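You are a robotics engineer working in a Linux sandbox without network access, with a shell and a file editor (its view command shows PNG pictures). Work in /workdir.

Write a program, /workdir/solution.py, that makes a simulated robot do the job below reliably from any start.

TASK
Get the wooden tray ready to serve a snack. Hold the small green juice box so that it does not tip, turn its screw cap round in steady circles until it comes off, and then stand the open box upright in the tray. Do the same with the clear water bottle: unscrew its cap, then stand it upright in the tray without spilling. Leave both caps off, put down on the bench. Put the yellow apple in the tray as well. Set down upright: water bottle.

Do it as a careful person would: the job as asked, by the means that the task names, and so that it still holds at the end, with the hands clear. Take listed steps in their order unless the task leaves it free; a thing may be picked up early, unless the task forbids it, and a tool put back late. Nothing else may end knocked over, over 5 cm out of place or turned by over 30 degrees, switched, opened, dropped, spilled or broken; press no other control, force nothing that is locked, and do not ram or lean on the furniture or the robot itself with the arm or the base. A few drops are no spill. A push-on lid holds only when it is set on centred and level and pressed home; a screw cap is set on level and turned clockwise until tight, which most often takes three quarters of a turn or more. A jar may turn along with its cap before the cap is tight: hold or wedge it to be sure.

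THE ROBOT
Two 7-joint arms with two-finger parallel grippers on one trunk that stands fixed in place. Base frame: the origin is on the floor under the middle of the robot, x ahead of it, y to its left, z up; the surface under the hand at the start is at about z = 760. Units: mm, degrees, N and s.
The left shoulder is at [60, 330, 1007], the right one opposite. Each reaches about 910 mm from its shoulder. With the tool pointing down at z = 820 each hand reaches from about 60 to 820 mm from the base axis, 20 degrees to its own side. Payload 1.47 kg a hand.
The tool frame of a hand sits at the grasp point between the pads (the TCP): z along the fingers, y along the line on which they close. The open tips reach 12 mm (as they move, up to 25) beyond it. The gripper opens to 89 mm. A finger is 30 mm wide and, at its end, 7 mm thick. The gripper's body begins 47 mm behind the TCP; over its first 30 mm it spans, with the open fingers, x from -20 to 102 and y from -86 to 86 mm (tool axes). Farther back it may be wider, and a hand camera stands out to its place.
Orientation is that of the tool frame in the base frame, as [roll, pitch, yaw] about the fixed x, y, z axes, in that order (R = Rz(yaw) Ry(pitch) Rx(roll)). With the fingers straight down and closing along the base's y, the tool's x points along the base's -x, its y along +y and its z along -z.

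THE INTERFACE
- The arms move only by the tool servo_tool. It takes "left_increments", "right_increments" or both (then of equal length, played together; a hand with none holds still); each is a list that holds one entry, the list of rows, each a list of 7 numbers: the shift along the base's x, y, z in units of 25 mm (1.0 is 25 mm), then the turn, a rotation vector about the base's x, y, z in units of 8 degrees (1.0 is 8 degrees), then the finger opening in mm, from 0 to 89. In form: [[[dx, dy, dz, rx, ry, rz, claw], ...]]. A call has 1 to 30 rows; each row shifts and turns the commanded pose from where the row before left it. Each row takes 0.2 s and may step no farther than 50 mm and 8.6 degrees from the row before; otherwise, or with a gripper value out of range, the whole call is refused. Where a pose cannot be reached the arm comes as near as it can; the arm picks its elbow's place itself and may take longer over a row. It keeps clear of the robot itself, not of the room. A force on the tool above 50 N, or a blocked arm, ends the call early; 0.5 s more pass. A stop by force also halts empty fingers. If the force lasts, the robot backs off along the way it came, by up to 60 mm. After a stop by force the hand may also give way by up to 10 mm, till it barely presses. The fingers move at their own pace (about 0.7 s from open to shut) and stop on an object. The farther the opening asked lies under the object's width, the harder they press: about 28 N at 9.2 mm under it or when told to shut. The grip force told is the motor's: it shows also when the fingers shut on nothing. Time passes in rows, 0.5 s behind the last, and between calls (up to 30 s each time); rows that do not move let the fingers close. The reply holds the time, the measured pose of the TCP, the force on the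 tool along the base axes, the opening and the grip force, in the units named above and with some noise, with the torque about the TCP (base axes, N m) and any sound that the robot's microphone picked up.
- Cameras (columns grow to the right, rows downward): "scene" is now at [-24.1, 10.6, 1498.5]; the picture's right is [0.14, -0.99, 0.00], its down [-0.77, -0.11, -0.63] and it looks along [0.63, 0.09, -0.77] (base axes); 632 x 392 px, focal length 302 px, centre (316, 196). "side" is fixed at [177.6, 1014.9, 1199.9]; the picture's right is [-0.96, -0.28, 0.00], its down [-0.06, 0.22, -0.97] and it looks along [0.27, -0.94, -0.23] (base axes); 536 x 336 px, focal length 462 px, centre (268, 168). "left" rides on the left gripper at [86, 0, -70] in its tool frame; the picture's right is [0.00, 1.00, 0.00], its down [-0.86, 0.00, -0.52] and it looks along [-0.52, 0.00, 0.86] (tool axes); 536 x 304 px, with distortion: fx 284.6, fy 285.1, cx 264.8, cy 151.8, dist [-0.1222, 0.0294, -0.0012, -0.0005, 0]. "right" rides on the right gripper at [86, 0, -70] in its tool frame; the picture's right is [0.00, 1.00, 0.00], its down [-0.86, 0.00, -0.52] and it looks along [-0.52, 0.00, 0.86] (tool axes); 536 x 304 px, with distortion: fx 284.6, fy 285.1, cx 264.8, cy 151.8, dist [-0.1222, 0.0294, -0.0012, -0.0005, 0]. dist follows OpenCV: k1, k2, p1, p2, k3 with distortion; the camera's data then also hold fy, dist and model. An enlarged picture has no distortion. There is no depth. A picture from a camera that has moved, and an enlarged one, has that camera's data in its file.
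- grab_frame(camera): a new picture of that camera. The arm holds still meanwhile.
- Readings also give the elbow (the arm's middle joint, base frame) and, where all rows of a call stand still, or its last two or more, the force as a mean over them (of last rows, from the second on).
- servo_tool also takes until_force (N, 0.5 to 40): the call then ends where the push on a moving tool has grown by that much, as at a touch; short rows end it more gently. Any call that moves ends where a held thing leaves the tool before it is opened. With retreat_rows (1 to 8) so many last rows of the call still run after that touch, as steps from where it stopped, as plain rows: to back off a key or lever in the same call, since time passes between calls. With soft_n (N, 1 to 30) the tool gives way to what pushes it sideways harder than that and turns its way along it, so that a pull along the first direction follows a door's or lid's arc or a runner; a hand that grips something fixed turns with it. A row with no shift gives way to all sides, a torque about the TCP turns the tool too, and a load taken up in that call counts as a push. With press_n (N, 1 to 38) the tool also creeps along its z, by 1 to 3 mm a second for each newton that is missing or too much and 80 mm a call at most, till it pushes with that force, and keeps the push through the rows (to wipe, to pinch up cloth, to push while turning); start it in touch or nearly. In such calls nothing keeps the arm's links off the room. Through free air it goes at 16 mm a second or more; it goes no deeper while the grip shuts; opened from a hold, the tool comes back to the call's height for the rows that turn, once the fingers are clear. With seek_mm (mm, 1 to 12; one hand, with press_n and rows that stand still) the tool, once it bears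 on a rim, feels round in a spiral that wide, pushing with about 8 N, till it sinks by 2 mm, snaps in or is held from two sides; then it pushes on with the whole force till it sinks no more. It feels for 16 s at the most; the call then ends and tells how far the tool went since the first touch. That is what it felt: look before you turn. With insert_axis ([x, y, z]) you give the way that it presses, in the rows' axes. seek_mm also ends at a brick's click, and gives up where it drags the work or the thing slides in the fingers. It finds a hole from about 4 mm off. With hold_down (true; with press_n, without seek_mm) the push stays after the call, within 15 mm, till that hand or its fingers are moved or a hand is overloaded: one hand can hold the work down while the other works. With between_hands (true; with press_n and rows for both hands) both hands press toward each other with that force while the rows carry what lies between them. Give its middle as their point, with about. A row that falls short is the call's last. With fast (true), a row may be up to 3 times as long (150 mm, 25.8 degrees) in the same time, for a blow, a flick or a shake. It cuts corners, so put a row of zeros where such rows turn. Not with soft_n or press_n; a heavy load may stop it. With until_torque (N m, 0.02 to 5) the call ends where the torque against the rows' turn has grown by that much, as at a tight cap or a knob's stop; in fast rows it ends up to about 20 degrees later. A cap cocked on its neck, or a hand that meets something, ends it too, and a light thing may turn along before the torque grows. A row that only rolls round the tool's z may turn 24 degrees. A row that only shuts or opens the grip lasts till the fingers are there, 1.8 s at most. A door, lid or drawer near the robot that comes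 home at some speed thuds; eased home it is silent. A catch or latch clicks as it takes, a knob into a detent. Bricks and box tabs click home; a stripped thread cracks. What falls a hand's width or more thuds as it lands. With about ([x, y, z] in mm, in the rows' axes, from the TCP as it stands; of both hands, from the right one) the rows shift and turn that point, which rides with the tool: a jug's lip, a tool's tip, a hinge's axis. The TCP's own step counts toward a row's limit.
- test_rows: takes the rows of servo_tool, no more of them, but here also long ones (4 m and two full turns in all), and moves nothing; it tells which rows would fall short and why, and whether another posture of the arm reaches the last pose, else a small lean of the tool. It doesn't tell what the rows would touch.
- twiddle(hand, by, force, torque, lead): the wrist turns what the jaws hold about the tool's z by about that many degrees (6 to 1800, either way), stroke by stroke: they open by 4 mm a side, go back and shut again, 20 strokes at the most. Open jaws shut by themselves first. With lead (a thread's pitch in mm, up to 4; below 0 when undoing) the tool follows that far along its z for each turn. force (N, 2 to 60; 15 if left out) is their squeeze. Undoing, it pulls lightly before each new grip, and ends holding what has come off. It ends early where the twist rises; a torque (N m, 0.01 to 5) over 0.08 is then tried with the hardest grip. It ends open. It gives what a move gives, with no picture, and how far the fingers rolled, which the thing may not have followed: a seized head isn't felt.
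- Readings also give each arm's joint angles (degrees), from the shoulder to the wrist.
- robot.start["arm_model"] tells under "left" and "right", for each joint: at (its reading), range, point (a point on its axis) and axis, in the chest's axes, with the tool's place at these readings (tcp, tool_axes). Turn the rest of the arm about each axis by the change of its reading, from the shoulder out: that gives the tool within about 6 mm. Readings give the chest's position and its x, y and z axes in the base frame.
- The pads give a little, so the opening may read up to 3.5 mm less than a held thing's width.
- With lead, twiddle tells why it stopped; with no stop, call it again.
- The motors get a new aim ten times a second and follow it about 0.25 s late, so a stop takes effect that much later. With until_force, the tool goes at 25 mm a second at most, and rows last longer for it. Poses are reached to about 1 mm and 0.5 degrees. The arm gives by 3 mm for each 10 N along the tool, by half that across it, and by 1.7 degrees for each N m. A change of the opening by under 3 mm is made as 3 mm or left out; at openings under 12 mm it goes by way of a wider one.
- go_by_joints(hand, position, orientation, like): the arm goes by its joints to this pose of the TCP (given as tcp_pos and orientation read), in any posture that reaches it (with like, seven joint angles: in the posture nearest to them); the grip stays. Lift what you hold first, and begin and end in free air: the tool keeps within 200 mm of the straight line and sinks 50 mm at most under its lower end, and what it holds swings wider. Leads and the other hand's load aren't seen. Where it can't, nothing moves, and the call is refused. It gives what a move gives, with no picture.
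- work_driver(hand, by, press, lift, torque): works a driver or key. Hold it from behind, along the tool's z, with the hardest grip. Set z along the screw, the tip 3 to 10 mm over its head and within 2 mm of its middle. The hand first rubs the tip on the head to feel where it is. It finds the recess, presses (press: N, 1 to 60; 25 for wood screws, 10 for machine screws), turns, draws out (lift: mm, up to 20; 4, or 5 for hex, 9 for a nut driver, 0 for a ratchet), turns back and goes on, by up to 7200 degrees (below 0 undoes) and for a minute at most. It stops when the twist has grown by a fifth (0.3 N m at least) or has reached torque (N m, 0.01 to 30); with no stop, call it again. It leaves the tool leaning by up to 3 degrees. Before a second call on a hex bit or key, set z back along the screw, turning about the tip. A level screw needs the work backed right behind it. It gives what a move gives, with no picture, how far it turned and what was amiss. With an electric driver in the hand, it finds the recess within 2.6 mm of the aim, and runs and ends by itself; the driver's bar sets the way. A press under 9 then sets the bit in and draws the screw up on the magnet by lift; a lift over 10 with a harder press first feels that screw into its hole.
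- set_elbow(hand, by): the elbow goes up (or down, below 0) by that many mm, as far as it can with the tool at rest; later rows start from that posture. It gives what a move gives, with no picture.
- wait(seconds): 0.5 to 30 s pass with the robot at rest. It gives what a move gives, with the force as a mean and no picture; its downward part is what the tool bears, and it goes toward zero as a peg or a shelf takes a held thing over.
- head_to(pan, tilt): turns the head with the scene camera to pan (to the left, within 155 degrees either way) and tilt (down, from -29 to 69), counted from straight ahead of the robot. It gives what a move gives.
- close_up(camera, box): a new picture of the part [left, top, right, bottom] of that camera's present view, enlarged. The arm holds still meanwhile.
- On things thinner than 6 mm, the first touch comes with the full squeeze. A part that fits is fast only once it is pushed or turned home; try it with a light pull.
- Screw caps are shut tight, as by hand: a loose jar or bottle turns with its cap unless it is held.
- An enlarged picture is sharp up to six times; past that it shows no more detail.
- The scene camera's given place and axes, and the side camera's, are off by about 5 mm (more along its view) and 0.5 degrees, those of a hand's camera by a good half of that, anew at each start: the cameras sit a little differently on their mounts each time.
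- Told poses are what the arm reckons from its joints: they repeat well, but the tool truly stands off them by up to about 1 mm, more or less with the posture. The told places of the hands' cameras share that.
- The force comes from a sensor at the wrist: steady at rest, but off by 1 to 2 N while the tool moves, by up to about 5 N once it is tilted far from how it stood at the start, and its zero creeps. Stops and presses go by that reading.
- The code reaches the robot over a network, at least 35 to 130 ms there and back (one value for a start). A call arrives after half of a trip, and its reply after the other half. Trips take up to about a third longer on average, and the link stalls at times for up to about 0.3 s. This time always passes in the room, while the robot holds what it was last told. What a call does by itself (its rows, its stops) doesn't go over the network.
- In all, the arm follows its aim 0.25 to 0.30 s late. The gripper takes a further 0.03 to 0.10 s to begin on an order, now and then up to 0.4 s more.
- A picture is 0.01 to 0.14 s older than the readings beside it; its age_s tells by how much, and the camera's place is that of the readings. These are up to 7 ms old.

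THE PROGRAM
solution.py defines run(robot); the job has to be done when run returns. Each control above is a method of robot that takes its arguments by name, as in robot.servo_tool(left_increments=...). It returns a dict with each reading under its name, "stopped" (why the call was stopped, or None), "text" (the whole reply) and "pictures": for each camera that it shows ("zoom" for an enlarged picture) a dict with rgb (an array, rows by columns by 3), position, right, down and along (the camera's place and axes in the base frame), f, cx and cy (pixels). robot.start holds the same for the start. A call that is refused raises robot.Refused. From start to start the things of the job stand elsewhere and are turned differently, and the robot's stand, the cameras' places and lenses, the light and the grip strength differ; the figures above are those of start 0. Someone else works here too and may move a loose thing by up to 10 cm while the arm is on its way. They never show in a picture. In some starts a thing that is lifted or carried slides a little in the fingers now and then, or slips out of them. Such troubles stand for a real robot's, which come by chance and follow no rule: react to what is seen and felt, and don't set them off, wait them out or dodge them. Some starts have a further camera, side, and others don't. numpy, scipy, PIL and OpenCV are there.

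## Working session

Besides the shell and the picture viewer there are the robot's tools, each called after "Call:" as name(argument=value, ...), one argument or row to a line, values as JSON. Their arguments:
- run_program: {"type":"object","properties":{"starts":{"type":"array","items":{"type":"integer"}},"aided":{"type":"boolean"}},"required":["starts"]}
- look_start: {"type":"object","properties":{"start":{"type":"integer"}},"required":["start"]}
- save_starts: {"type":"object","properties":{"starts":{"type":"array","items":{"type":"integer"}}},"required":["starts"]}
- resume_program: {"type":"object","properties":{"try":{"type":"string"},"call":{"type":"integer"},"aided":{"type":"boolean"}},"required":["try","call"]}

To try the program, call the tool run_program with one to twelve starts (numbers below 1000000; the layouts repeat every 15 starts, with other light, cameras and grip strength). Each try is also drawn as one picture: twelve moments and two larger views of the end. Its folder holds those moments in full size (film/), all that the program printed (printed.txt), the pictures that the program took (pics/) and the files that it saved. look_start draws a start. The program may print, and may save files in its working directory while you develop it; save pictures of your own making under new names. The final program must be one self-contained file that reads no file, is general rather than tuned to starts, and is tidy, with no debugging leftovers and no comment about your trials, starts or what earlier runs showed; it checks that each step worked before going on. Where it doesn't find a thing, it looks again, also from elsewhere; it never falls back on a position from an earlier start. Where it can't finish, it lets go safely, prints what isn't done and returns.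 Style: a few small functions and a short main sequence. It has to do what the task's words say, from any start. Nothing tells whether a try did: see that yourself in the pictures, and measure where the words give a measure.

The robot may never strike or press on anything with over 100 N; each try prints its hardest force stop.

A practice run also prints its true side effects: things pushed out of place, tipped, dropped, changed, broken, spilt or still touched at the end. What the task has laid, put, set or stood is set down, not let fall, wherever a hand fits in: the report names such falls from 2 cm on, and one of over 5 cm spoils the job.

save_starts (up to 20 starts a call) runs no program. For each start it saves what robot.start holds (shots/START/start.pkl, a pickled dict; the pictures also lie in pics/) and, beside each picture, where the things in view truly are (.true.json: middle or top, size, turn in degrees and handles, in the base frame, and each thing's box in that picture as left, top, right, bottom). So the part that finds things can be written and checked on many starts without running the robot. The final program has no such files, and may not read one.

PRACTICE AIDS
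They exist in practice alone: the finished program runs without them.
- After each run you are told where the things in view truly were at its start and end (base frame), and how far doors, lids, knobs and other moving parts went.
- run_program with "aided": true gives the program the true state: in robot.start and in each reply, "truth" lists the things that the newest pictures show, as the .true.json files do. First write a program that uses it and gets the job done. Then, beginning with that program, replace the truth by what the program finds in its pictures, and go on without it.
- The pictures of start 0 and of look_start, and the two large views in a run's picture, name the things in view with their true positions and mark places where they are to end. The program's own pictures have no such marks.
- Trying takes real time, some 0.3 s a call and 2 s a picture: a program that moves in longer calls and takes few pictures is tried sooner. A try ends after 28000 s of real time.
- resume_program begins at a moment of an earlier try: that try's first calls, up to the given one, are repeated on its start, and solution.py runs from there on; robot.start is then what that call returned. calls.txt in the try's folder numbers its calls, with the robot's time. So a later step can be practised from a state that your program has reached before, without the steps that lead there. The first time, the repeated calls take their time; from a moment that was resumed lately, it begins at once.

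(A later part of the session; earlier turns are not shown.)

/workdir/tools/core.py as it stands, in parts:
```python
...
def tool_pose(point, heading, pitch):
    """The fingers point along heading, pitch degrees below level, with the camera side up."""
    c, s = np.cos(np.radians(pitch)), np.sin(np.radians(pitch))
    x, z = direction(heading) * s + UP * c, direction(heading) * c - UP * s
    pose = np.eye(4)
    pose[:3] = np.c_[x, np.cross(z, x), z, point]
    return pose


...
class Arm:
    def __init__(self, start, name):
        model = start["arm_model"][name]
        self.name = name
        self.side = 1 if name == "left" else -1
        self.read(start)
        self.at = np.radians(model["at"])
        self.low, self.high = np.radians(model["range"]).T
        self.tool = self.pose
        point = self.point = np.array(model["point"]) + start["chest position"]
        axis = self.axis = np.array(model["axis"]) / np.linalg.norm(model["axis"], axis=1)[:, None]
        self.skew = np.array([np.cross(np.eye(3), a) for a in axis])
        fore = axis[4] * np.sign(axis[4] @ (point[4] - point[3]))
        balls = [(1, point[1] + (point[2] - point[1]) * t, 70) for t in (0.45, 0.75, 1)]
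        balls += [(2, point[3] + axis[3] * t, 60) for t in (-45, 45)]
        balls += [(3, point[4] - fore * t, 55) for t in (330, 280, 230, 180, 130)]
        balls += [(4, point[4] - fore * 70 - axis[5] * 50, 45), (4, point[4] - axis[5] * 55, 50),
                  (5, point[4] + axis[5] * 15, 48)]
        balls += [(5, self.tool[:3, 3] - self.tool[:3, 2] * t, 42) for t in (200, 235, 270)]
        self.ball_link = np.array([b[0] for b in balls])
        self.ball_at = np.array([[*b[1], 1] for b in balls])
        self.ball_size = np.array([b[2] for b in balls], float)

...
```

```bash
cd /workdir; grep -v '^     T \(water\|apple\)' runs/004_start14/printed.txt | grep -v "428.0, 234" | head -50 | cut -c1-260; ls runs/004_start14/pics/*.png; cat > tools/mont.py <<'E'
import sys,cv2,numpy as np
out,cols,scale=sys.argv[1],int(sys.argv[2]),float(sys.argv[3]); fs=sys.argv[4:]
ims=[cv2.resize(cv2.imread(f),None,fx=scale,fy=scale,interpolation=cv2.INTER_CUBIC if scale>1 else cv2.INTER_AREA) for f in fs]
h=max(i.shape[0] for i in ims); w=max(i.shape[1] for i in ims)
W=np.zeros((h*((len(ims)-1)//cols+1),w*cols,3),np.uint8)
for k,(i,f) in enumerate(zip(ims,fs)):
    cv2.putText(i,'/'.join(f.split('/')[-3:]).replace('/pics','')[:-4],(4,14),0,0.45,(0,0,255),1)
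    W[k//cols*h:k//cols*h+i.shape[0],k%cols*w:k%cols*w+i.shape[1]]=i
cv2.imwrite(out,W)
E
python3 tools/mont.py view/a.png 3 1.1 $(ls runs/004_start14/pics/*_{left,right}.png | grep -v /000_ | sort)
```

```text
     T juice box [306.0, -203.0, 819.0] -29.0 0
     T lid [306.0, -203.0, 876.0] -29.0 0
options 47 [(31, np.int64(0)), (31, np.int64(0)), (31, np.int64(0)), (31, np.int64(0)), (31, np.int64(0))] [ 52. -60. -26. 119. -34.  98.  24.]
way right 0 76.0 1176.0 [ 52. -60. -26. 119. -34.  98.  24.]
  swing 2.5 None [ 1.3 -0.5 -0.4  0.1 -0.7  0.2  0.8]
  swing 4.2 None [-1.8  0.4  0.6  0.2  0.8 -0.7 -1.1]
  swing 5.8 None [-1.2  0.3  0.2  0.3  0.5 -0.6 -0.6]
  swing 7.5 None [-1.5  0.5  0.2  0.1  0.9 -0.7 -1. ]
options 16 [(28, np.int64(0)), (28, np.int64(0)), (28, np.int64(0)), (27, np.int64(0)), (27, np.int64(0))] [  74.   48.  -35.  114.  115.   97. -149.]
way left 0 61.0 1021.0 [  82.   12.  -52.  119.   92.   90. -126.]
  swing 10.2 None [-5.3  0.4  4.8  0.   0.5  0.5 -0.4]
  swing 12.0 None [-3.8 -1.   4.3 -0.1 -0.9 -1.2  0.3]
  move left ['t: 15.5'] None [ 341.7 -138.2  827.8] F [ 3.1 -0.4  2.4] M [ 0.29 -0.03 -0.41] w 70.1 0.0 [  66.   46.  -37.  117.  106.  101. -152.]
  move left ['t: 18.1'] None [ 307.2 -200.7  818.2] F [ 2.7 -0.4  2.2] M [ 0.28 -0.01 -0.38] w 70.1 0.0 [  70.   46.  -31.  114.  112.   94. -150.]
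     T juice box [306.0, -203.0, 819.0] -29.0 0
     T lid [306.0, -203.0, 876.0] -29.0 0
  move left ['t: 19.9'] None [ 308.3 -199.2  818.5] F [ 2.9 -0.6  2.4] M [ 0.3  -0.02 -0.4 ] w 54.1 0.0 [  70.   46.  -31.  114.  112.   94. -150.]
     T juice box [306.0, -203.0, 819.0] -29.0 0
     T lid [306.0, -203.0, 876.0] -29.0 0
  move left ['t: 22.5'] None [ 307.4 -199.3  818.7] F [ 2.9 -0.5  2.4] M [ 0.29 -0.03 -0.39] w 49.9 0.0 [  71.   47.  -32.  114.  113.   95. -150.]
     T juice box [306.0, -203.0, 819.0] -29.0 0
     T lid [306.0, -203.0, 876.0] -29.0 0
  move left ['t: 25.2'] None [ 307.9 -199.5  819.4] F [ 2.2 -0.6  2.7] M [ 0.3   0.   -0.41] w 47.4 0.4 [  71.   47.  -32.  114.  113.   95. -149.]
     T juice box [306.0, -203.0, 819.0] -29.0 0
     T lid [306.0, -203.0, 876.0] -29.0 0
  move left ['t: 27.9'] None [ 308.  -199.3  819.2] F [2.2 0.6 5.2] M [ 0.37  0.1  -0.4 ] w 46.1 7.5 [  71.   47.  -32.  114.  113.   95. -150.]
     T juice box [306.0, -203.0, 819.0] -29.0 0
     T lid [306.0, -203.0, 876.0] -29.0 0
options 51 [(22, np.int64(1)), (22, np.int64(1)), (22, np.int64(1)), (22, np.int64(1)), (22, np.int64(1))] [ 81. -53. -50. 157. -41.  69. -44.]
way right 0 82.0 1045.0 [ 65. -45. -25. 134. -17.  89.  32.]
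  swing 32.1 None [-3.6  1.1  1.3  0.1  1.9 -1.1 -2.5]
  swing 33.1 None [-3.8  1.1  2.3  0.2  1.7 -0.7 -2.1]
  move right ['t: 35.9'] None [ 306.6 -202.2  946.3] F [-0.1  0.   0.1] M [ 0.   -0.03  0.01] w 45.1 0.1 [ 59. -44. -28. 153. -20.  68.  30.]
  move right ['t: 38.5'] None [ 306.  -203.7  896. ] F [0.1 0.1 0.4] M [-0.02  0.01  0.01] w 45.1 0.0 [ 59. -40. -31. 159. -23.  58.  30.]
  move right ['t: 40.2'] None [ 306.3 -203.   896.6] F [ 0.5 -0.9  0. ] M [-0.03  0.02  0.01] w 26.9 22.0 [ 59. -40. -31. 159. -23.  59.  30.]
t: 41.6
left_tcp_pos: [308.1, -199.3, 819.1]
left_orientation: [179.9, -82.4, -118.9]
left_force: [2.5, 0.6, 6.0]
left_mean force: [2.38, 0.5, 6.02]
left_torque: [0.33, 0.02, -0.42]
left_opening: 46.1
left_gripper_force: 7.0
left_joint angles: [70.9, 46.8, -32.2, 113.7, 113.1, 95.2, -149.7]
left_elbow: [166.1, 108.1, 1174.9]
right_tcp_pos: [306.2, -203.0, 896.6]
right_orientation: [-180.0, 0.3, 16.0]
right_force: [0.4, -1.0, 0.0]
right_mean force: [0.5, -0.92, 0.05]
right_torque: [-0.02, 0.02, 0.02]
runs/004_start14/pics/000_left.png
runs/004_start14/pics/000_right.png
runs/004_start14/pics/000_scene.png
runs/004_start14/pics/000_side.png
runs/004_start14/pics/001_scene.png
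runs/004_start14/pics/011_left.png
runs/004_start14/pics/014_left.png
runs/004_start14/pics/015_scene.png
runs/004_start14/pics/018_scene.png
runs/004_start14/pics/021_scene.png
runs/004_start14/pics/024_scene.png
runs/004_start14/pics/027_scene.png
runs/004_start14/pics/028_left.png
runs/004_start14/pics/031_right.png
runs/004_start14/pics/034_right.png
runs/004_start14/pics/036_right.png
runs/004_start14/pics/037_left.png
runs/004_start14/pics/039_right.png
runs/004_start14/pics/040_left.png
runs/004_start14/pics/045_left.png
runs/004_start14/pics/046_scene.png
runs/004_start14/pics/048_left.png
runs/004_start14/pics/049_right.png
runs/004_start14/pics/050_scene.png
```

View /workdir/view/a.png

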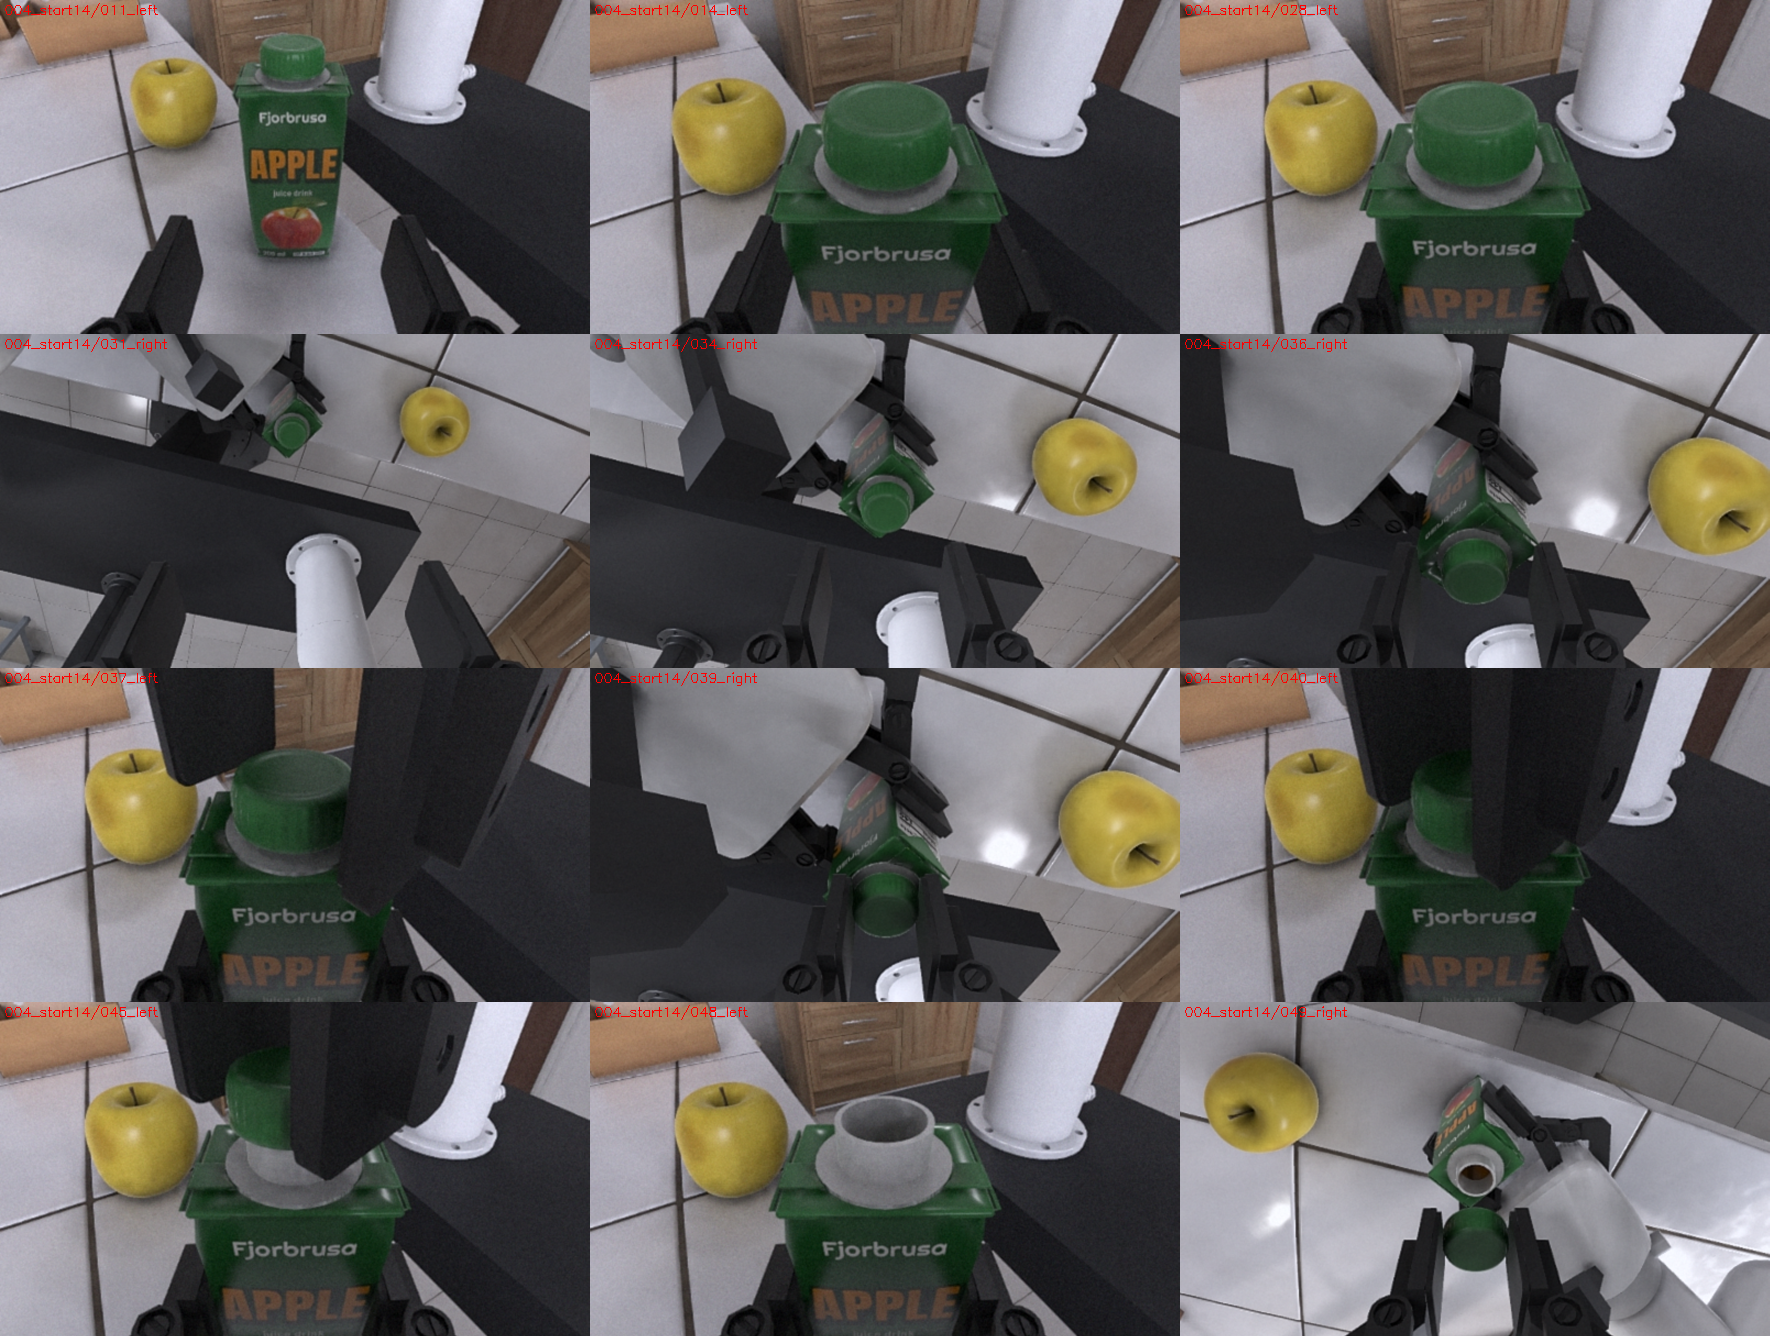

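```bash
cd /workdir; mkdir -p src; cat > src/a_geometry.py <<'E'
"""Uncap a juice box and a water bottle, and put them into a tray together with an apple.

Lengths are in mm and angles in degrees, in the robot's base frame; only joints are in radians.
"""
from dataclasses import dataclass, replace

import cv2
import numpy as np
from scipy.optimize import least_squares, minimize
from scipy.spatial.transform import Rotation

BENCH = 760.0
TRAY_FLOOR = BENCH + 12
TRAY_RIM = BENCH + 66
TRAY_HALF = np.array([200.0, 140.0])
FREE_AIR = BENCH + 295
UP = np.array([0.0, 0.0, 1.0])
RANDOM = np.random.default_rng(1)


class Failed(Exception):
    """A step did not work."""


@dataclass(eq=False)
class Thing:
    name: str
    radius: float
    height: float
    widths: tuple = ()
    cap: "Thing" = None
    foot: np.ndarray = None
    yaw: float = 0.0


# ---------------------------------------------------------------- poses

def direction(heading):
    return np.array([np.cos(np.radians(heading)), np.sin(np.radians(heading)), 0.0])


def bearing(vector):
    return np.degrees(np.arctan2(vector[1], vector[0]))


def wrapped(angle, period=360):
    return (angle + period / 2) % period - period / 2


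def tool_pose(point, heading, pitch):
    """The fingers point along heading, pitch degrees below level, with the camera side up."""
    c, s = np.cos(np.radians(pitch)), np.sin(np.radians(pitch))
    x, z = direction(heading) * s + UP * c, direction(heading) * c - UP * s
    pose = np.eye(4)
    pose[:3] = np.c_[x, np.cross(z, x), z, point]
    return pose


def heading_of(pose):
    return bearing(pose[:3, 1]) + 90


def moved(pose, back=0.0, up=0.0, by=0.0):
    out = pose.copy()
    out[:3, 3] += UP * up - pose[:3, 2] * back + by
    return out


def raised(pose, height):
    return moved(pose, up=max(0.0, height - pose[2, 3]))


def carried(pose, foot, new_foot, turn):
    """The tool's pose once it has taken a thing from foot to new_foot and turned it about the vertical."""
    spin, out = Rotation.from_euler("z", turn, degrees=True).as_matrix(), pose.copy()
    out[:3, :3], out[:3, 3] = spin @ pose[:3, :3], new_foot + spin @ (pose[:3, 3] - foot)
    return out


def difference(start, end):
    """The shift and the rotation vector from one pose to another."""
    turn = Rotation.from_matrix(end[..., :3, :3] @ np.swapaxes(start[..., :3, :3], -1, -2))
    return end[..., :3, 3] - start[..., :3, 3], turn.as_rotvec(degrees=True)


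def along_routes(routes):
    """Go through many routes of poses at once in small steps, giving one pose a route at each step."""
    for leg in range(1, routes.shape[1]):
        start = routes[:, leg - 1]
        shift, turn = difference(start, routes[:, leg])
        count = int(max(np.abs(shift).max() / 25, np.abs(turn).max() / 6)) + 1
        for part in np.arange(1, count + 1) / count:
            poses = start.copy()
            poses[:, :3, :3] = Rotation.from_rotvec(turn * part, degrees=True).as_matrix() @ start[:, :3, :3]
            poses[:, :3, 3] += shift * part
            yield poses


def placed(poses, points):
    """Points of the tool frame in the base frame."""
    return points @ np.swapaxes(poses[..., :3, :3], -1, -2) + poses[..., None, :3, 3]


# ---------------------------------------------------------------- the arms

def gripper_balls(opening):
    """Rows of x, y, z and radius: balls that cover the wrist, the gripper and its camera, in the tool frame."""
    half = opening / 2
    balls = [(0, 0, z, 42) for z in (-270, -235, -200, -165)] + [(60, 0, -105, 12)]
    for side in (-1, 1):
        balls += [(0, 20 * side, -125, 40), (0, 22 * side, -85, 36), (-45, 10 * side, -92, 16),
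                  (-45, 10 * side, -112, 16), (92, 12 * side, -79, 19), (0, (half + 3) * side, 5, 16),
                  (0, (half + 8) * side, -25, 16), (0, (half * 0.7 + 42) * side, -62, 15)]
    return np.array(balls, float)


class Arm:
    """The latest readings of one arm, and a model of it."""

    def __init__(self, start, name):
        model = start["arm_model"][name]
        self.name, self.side = name, 1 if name == "left" else -1
        self.load = None
        self.read(start)
        self.asked = self.opening
        self.model_joints, self.model_pose = np.radians(model["at"]), self.pose
        self.low, self.high = np.radians(model["range"]).T
        point = self.points = np.array(model["point"]) + start["chest position"]
        axis = self.axes = np.array(model["axis"]) / np.linalg.norm(model["axis"], axis=1)[:, None]
        self.skew = np.array([np.cross(np.eye(3), a) for a in axis])
        forearm = axis[4] * np.sign(axis[4] @ (point[4] - point[3]))
        balls = [(1, point[1] + (point[2] - point[1]) * t, 65) for t in (0.45, 0.75, 1)]
        balls += [(2, point[3] + axis[3] * t, 60) for t in (-45, 45)]
        balls += [(3, point[4] - forearm * t, 55) for t in (330, 280, 230, 180, 130)]
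        balls += [(4, point[4] - forearm * 70 - axis[5] * 50, 45), (4, point[4] - axis[5] * 55, 50),
                  (5, point[4] + axis[5] * 15, 48)]
        self.ball_links, self.ball_points, self.ball_radii = (np.array(column) for column in zip(*balls))

    def read(self, reply):
        self.pose = np.eye(4)
        self.pose[:3, :3] = Rotation.from_euler("xyz", reply[self.name + "_orientation"], degrees=True).as_matrix()
        self.pose[:3, 3] = reply[self.name + "_tcp_pos"]
        self.joints = np.radians(reply[self.name + "_joint angles"])
        self.opening, self.squeeze = reply[self.name + "_opening"], reply[self.name + "_gripper_force"]
        self.force = np.array(reply.get(self.name + "_mean force", reply[self.name + "_force"]))

    def links(self, joints):
        """How each link is displaced from where the model has it."""
        angle = (joints - self.model_joints)[..., None, None]
        turn = np.eye(3) + np.sin(angle) * self.skew + (1 - np.cos(angle)) * (self.skew @ self.skew)
        out = np.zeros(joints.shape + (4, 4))
        out[..., :3, :3], out[..., 3, 3] = turn, 1
        out[..., :3, 3] = self.points - (turn @ self.points[..., None])[..., 0]
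        for j in range(1, 7):
            out[..., j, :, :] = out[..., j - 1, :, :] @ out[..., j, :, :]
        return out

    def forward(self, joints):
        return self.links(joints)[..., 6, :, :] @ self.model_pose

    def balls(self, joints, opening):
        """Centres and radii of balls that cover the arm and then the gripper."""
        links, gripper = self.links(joints), gripper_balls(opening)
        arm = placed(links[..., self.ball_links, :, :], self.ball_points[:, None])[..., 0, :]
        hand = placed(links[..., 6, :, :] @ self.model_pose, gripper[:, :3])
        return np.concatenate([arm, hand], -2), np.r_[self.ball_radii, gripper[:, 3]]

    def solve(self, joints, goals, rounds):
        """Take each posture to its goal pose by the least joint motion; also gives the misses in mm."""
        for _ in range(rounds):
            links = self.links(joints)
            tool = links[:, 6] @ self.model_pose
            axes = (links[..., :3, :3] @ self.axes[..., None])[..., 0]
            levers = tool[:, None, :3, 3] - placed(links, self.points[:, None])[..., 0, :]
            rates = np.concatenate([np.cross(axes, levers) / 300, axes], -1)
            shift, turn = difference(tool, goals)
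            error = np.c_[shift / 300, np.radians(turn)]
            damped = np.swapaxes(rates, 1, 2) @ rates + 1e-3 * np.eye(6)
            change = (rates @ np.linalg.solve(damped, error[..., None]))[..., 0]
            change *= np.minimum(1, 0.4 / (np.abs(change).max(1, keepdims=True) + 1e-9))
            joints = np.clip(joints + change, self.low, self.high)
        return joints, np.linalg.norm(error, axis=1) * 300

E
cat > src/b_planning.py <<'E'

# ---------------------------------------------------------------- planning

def post_gap(points, foot, radius, height):
    """The distance of points from an upright cylinder."""
    out = np.linalg.norm(points[..., :2] - foot[:2], axis=-1) - radius
    over = points[..., 2] - foot[2] - height
    return np.hypot(np.maximum(out, 0), np.maximum(over, 0)) + np.minimum(np.maximum(out, over), 0)


def tray_depth(points, tray):
    """How far points lie inside the tray's outline."""
    lengthwise = direction(tray.yaw)
    local = (points - tray.foot) @ np.c_[lengthwise, np.cross(UP, lengthwise)]
    return (TRAY_HALF - np.abs(local)).min(-1)


def room_gap(points, things):
    """The distance of points from the things, and from the cluttered sides and far right of the bench."""
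    x, y, z = np.moveaxis(points, -1, 0)
    gaps = [np.max([560 - np.abs(y), z - BENCH - 240, 190 - x], 0), np.maximum(640 - x, y + 170)]
    for thing in things:
        if thing.name == "tray":
            beside = np.maximum(np.abs(tray_depth(points, thing) - 8) - 8, 0)
            gaps.append(np.hypot(beside, np.maximum(z - TRAY_RIM, 0)))
        else:
            gaps.append(post_gap(points, thing.foot, thing.radius, thing.height))
    return np.min(gaps, 0)


@dataclass
class Plan:
    arm: Arm
    route: np.ndarray
    index: int
    first: np.ndarray
    last: np.ndarray
    score: float


class Planner:
    """Finds postures and routes for one arm among the things and beside the other arm."""

    def __init__(self, arm, things, other_balls, opening, load=None):
        self.arm, self.things, self.other_balls, self.opening, self.load = arm, things, other_balls, opening, load

    def room(self, joints):
        """The least room that each posture has; under zero it will not do."""
        arm, (theirs, their_radii) = self.arm, self.other_balls
        centres, radii = arm.balls(joints, self.opening)
        gripper = np.arange(len(radii)) >= len(arm.ball_radii) + 4
        outer = centres[..., 10:, :]
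        things = np.minimum(room_gap(centres, self.things), centres[..., 2] - BENCH + 40 * gripper) - radii
        mast = post_gap(centres, np.array([-50.0, 0, 0]), 50, 1600) - radii
        column = post_gap(outer, arm.points[0], 65, 60) - radii[10:]
        upper_arm = distances(outer, centres[..., :3, :]) - radii[10:, None] - 60
        other = distances(centres, theirs) - radii[:, None] - their_radii + 45 * np.outer(gripper, gripper)
        limits = np.degrees(np.minimum(joints - arm.low, arm.high - joints))
        return np.min([things.min(-1) - 8, mast.min(-1), column.min(-1), upper_arm.min((-1, -2)),
                       other.min((-1, -2)) - 20, 2 * (limits.min(-1) - 6)], 0)

    def passable(self, routes):
        """The indices of the routes on which the gripper and its load touch nothing."""
        balls = gripper_balls(self.opening)
        if self.load is not None:
            balls = np.r_[balls, self.load]
        gaps = [(room_gap(placed(poses, balls[:, :3]), self.things) - balls[:, 3]).min(1)
                for poses in along_routes(routes)] or [np.full(len(routes), np.inf)]
        return np.flatnonzero(np.min(gaps, 0) > 8)

    def play(self, routes, index, first, costs):
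        """The plans, best first, that result from starting the indexed routes in the given postures."""
        joints, room = first, self.room(first)
        used, column = np.unique(index, return_inverse=True)
        for poses in along_routes(routes[used]):
            keep = room > 0
            index, column, first, joints, room = index[keep], column[keep], first[keep], joints[keep], room[keep]
            if not keep.any():
                return []
            after, miss = self.arm.solve(joints, poses[column], 3)
            haste = np.degrees(np.abs(after - joints).max(1))
            joints, room = after, np.min([room, self.room(after), 5 * (15 - haste), 100 * (1 - miss)], 0)
        score = np.minimum(room, 35) - np.array(costs)[index] - np.abs(first - self.arm.joints).sum(1)
        return [Plan(self.arm, routes[index[i]], index[i], first[i], joints[i], score[i])
                for i in np.argsort(-score) if room[i] > 0]

    def from_posture(self, joints, routes, costs):
        routes = np.array(routes)
        index = self.passable(routes)
        return self.play(routes, index, np.tile(joints, (len(index), 1)), costs) if len(index) else []

    def from_any_posture(self, routes, costs, tries=3000):
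        arm, routes = self.arm, np.array(routes)
        index = self.passable(routes)
        if not len(index):
            return []
        each = int(np.clip(tries / len(index), 12, 200))
        index = np.repeat(index, each)
        first = RANDOM.uniform(arm.low, arm.high, (len(index), 7)) * [0.6, 0.6, 0.6, 1, 1, 1, 1]
        first[::each] = arm.joints
        first, miss = arm.solve(first, routes[index, 0], 25)
        good = (miss < 0.5) & (np.abs(first[:, [0, 2]]).max(1) < 2.0)
        return self.play(routes, index[good], first[good], costs) if good.any() else []

    def detour(self, goal):
        """A posture by way of which the joints reach the goal posture through free air, or None."""
        arm, spread = self.arm, np.linspace(0, 0.9, 300)
        via = np.clip((arm.joints + goal) / 2 + spread[:, None] * RANDOM.normal(size=(300, 7)), arm.low, arm.high)
        part = np.linspace(0, 1, 13)[1:, None, None]
        paths = np.concatenate([arm.joints + (via - arm.joints) * part, via + (goal - via) * part])
        centres, radii = arm.balls(paths, self.opening)
        lowest = (centres[..., 2] - radii)[..., 10:].min((0, -1))
        room, ends = self.room(paths).min(0), min(self.room(np.array([arm.joints, goal])).min(), 40)
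        best = np.argmax(np.minimum(room, ends) + np.minimum(lowest - BENCH - 240, 0) / 4 - 20 * spread)
        return via[best] if room[best] > min(ends - 5, 0) else None


def distances(these, those):
    squares = (these ** 2).sum(-1)[..., None] + (those ** 2).sum(-1)[..., None, :]
    return np.sqrt(np.maximum(squares - 2 * these @ np.swapaxes(those, -1, -2), 0))

E
cat > tools/t6.py <<'E'
import sys,pickle,json,time
exec(open('src/a_geometry.py').read()+open('src/b_planning.py').read())
np.set_printoptions(precision=0,suppress=True,linewidth=200)
st=pickle.load(open(f'shots/0/start.pkl','rb'))
L,R=Arm(st,'left'),Arm(st,'right')
ob=L.balls(np.radians([-30,-47,0,122,0,85,0]),89)
R.joints=np.radians([0,-30,0,110,0,85,0])
for p in ([300,-450,1200],[330,-420,1220],[280,-480,1220],[330,-480,1220],[360,-450,1250]):
  for h,pi in ((50,30),(45,40),(35,45),(25,50),(0,59)):
    G=tool_pose(p,h,pi)
    o=Planner(R,[],ob,89).from_any_posture([[G]],[0])
    if o:
        c,r=R.balls(o[0].first,89)
        print(p,h,pi,int(o[0].score),np.degrees(o[0].first),(c-r[:,None]).min(0),(c+r[:,None]).max(0))
E
time python3 tools/t6.py
```

```text
[300, -450, 1200] 50 30 31 [  4. -59. -42. 130.  23.  84. -76.] [-255. -671. 1010.] [ 355. -272. 1377.]
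[300, -450, 1200] 45 40 32 [ -0. -57. -35. 128.  18.  85. -70.] [-250. -638. 1015.] [ 352. -262. 1416.]
[300, -450, 1200] 35 45 32 [  6. -64. -32. 130.   5.  80. -52.] [-268. -616.  999.] [ 346. -278. 1433.]
[300, -450, 1200] 25 50 32 [  1. -63. -26. 131.   3.  78. -43.] [-267. -587. 1001.] [ 342. -257. 1449.]
[300, -450, 1200] 0 59 33 [  0. -62. -17. 131.  -9.  79. -13.] [-264. -538. 1004.] [ 357. -242. 1473.]
[330, -420, 1220] 50 30 31 [  1. -54. -36. 129.  30.  82. -76.] [-241. -641. 1020.] [ 385. -267. 1397.]
[330, -420, 1220] 45 40 32 [  1. -53. -30. 127.  22.  82. -67.] [-240. -608. 1021.] [ 382. -260. 1436.]
[330, -420, 1220] 35 45 32 [  1. -57. -25. 128.  14.  78. -54.] [-250. -582. 1014.] [ 376. -254. 1453.]
[330, -420, 1220] 25 50 32 [  2. -59. -21. 129.   6.  76. -40.] [-255. -562. 1011.] [ 372. -255. 1469.]
[330, -420, 1220] 0 59 33 [  1. -56. -12. 127.  -6.  78.  -9.] [-249. -512. 1015.] [ 387. -239. 1493.]
[280, -480, 1220] 50 30 31 [ 26. -77. -45. 123.   2.  85. -55.] [-263. -708.  971.] [ 335. -320. 1397.]
[280, -480, 1220] 45 40 32 [ 19. -68. -41. 121.   2.  88. -55.] [-263. -682.  990.] [ 332. -305. 1436.]
[280, -480, 1220] 35 45 32 [  1. -59. -34. 123.   9.  86. -58.] [-257. -636. 1009.] [ 326. -266. 1453.]
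[280, -480, 1220] 25 50 32 [  1. -61. -29. 124.   2.  84. -46.] [-262. -612. 1005.] [ 322. -259. 1469.]
[280, -480, 1220] 0 59 33 [ -1. -61. -20. 125. -10.  84. -17.] [-262. -568. 1006.] [ 337. -243. 1493.]
[330, -480, 1220] 50 30 31 [ 10. -51. -47. 121.  24.  85. -78.] [-230. -701. 1025.] [ 385. -283. 1397.]
[330, -480, 1220] 45 40 32 [  1. -46. -38. 119.  22.  87. -75.] [-215. -668. 1034.] [ 382. -266. 1436.]
[330, -480, 1220] 35 45 32 [  5. -53. -35. 122.  10.  80. -58.] [-238. -636. 1021.] [ 376. -274. 1453.]
[330, -480, 1220] 25 50 32 [  6. -55. -30. 123.   2.  77. -45.] [-245. -614. 1017.] [ 372. -275. 1469.]
[330, -480, 1220] 0 59 33 [ -1. -53. -20. 124.  -7.  77. -17.] [-239. -568. 1021.] [ 387. -243. 1493.]
[360, -450, 1250] 50 30 31 [  0. -41. -38. 118.  36.  87. -81.] [-197. -671. 1042.] [ 415. -265. 1427.]
[360, -450, 1250] 45 40 32 [  2. -42. -33. 115.  25.  85. -71.] [-202. -638. 1039.] [ 412. -266. 1466.]
[360, -450, 1250] 35 45 32 [ -1. -45. -28. 118.  19.  80. -59.] [-213. -605. 1035.] [ 406. -252. 1483.]
[360, -450, 1250] 25 50 33 [  2. -48. -24. 118.   9.  77. -44.] [-223. -585. 1030.] [ 402. -256. 1499.]
[360, -450, 1250] 0 59 33 [ -1. -47. -15. 117.  -3.  78. -15.] [-218. -538. 1033.] [ 417. -236. 1523.]
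real	0m1.159s
user	0m1.029s
sys	0m0.152s
```

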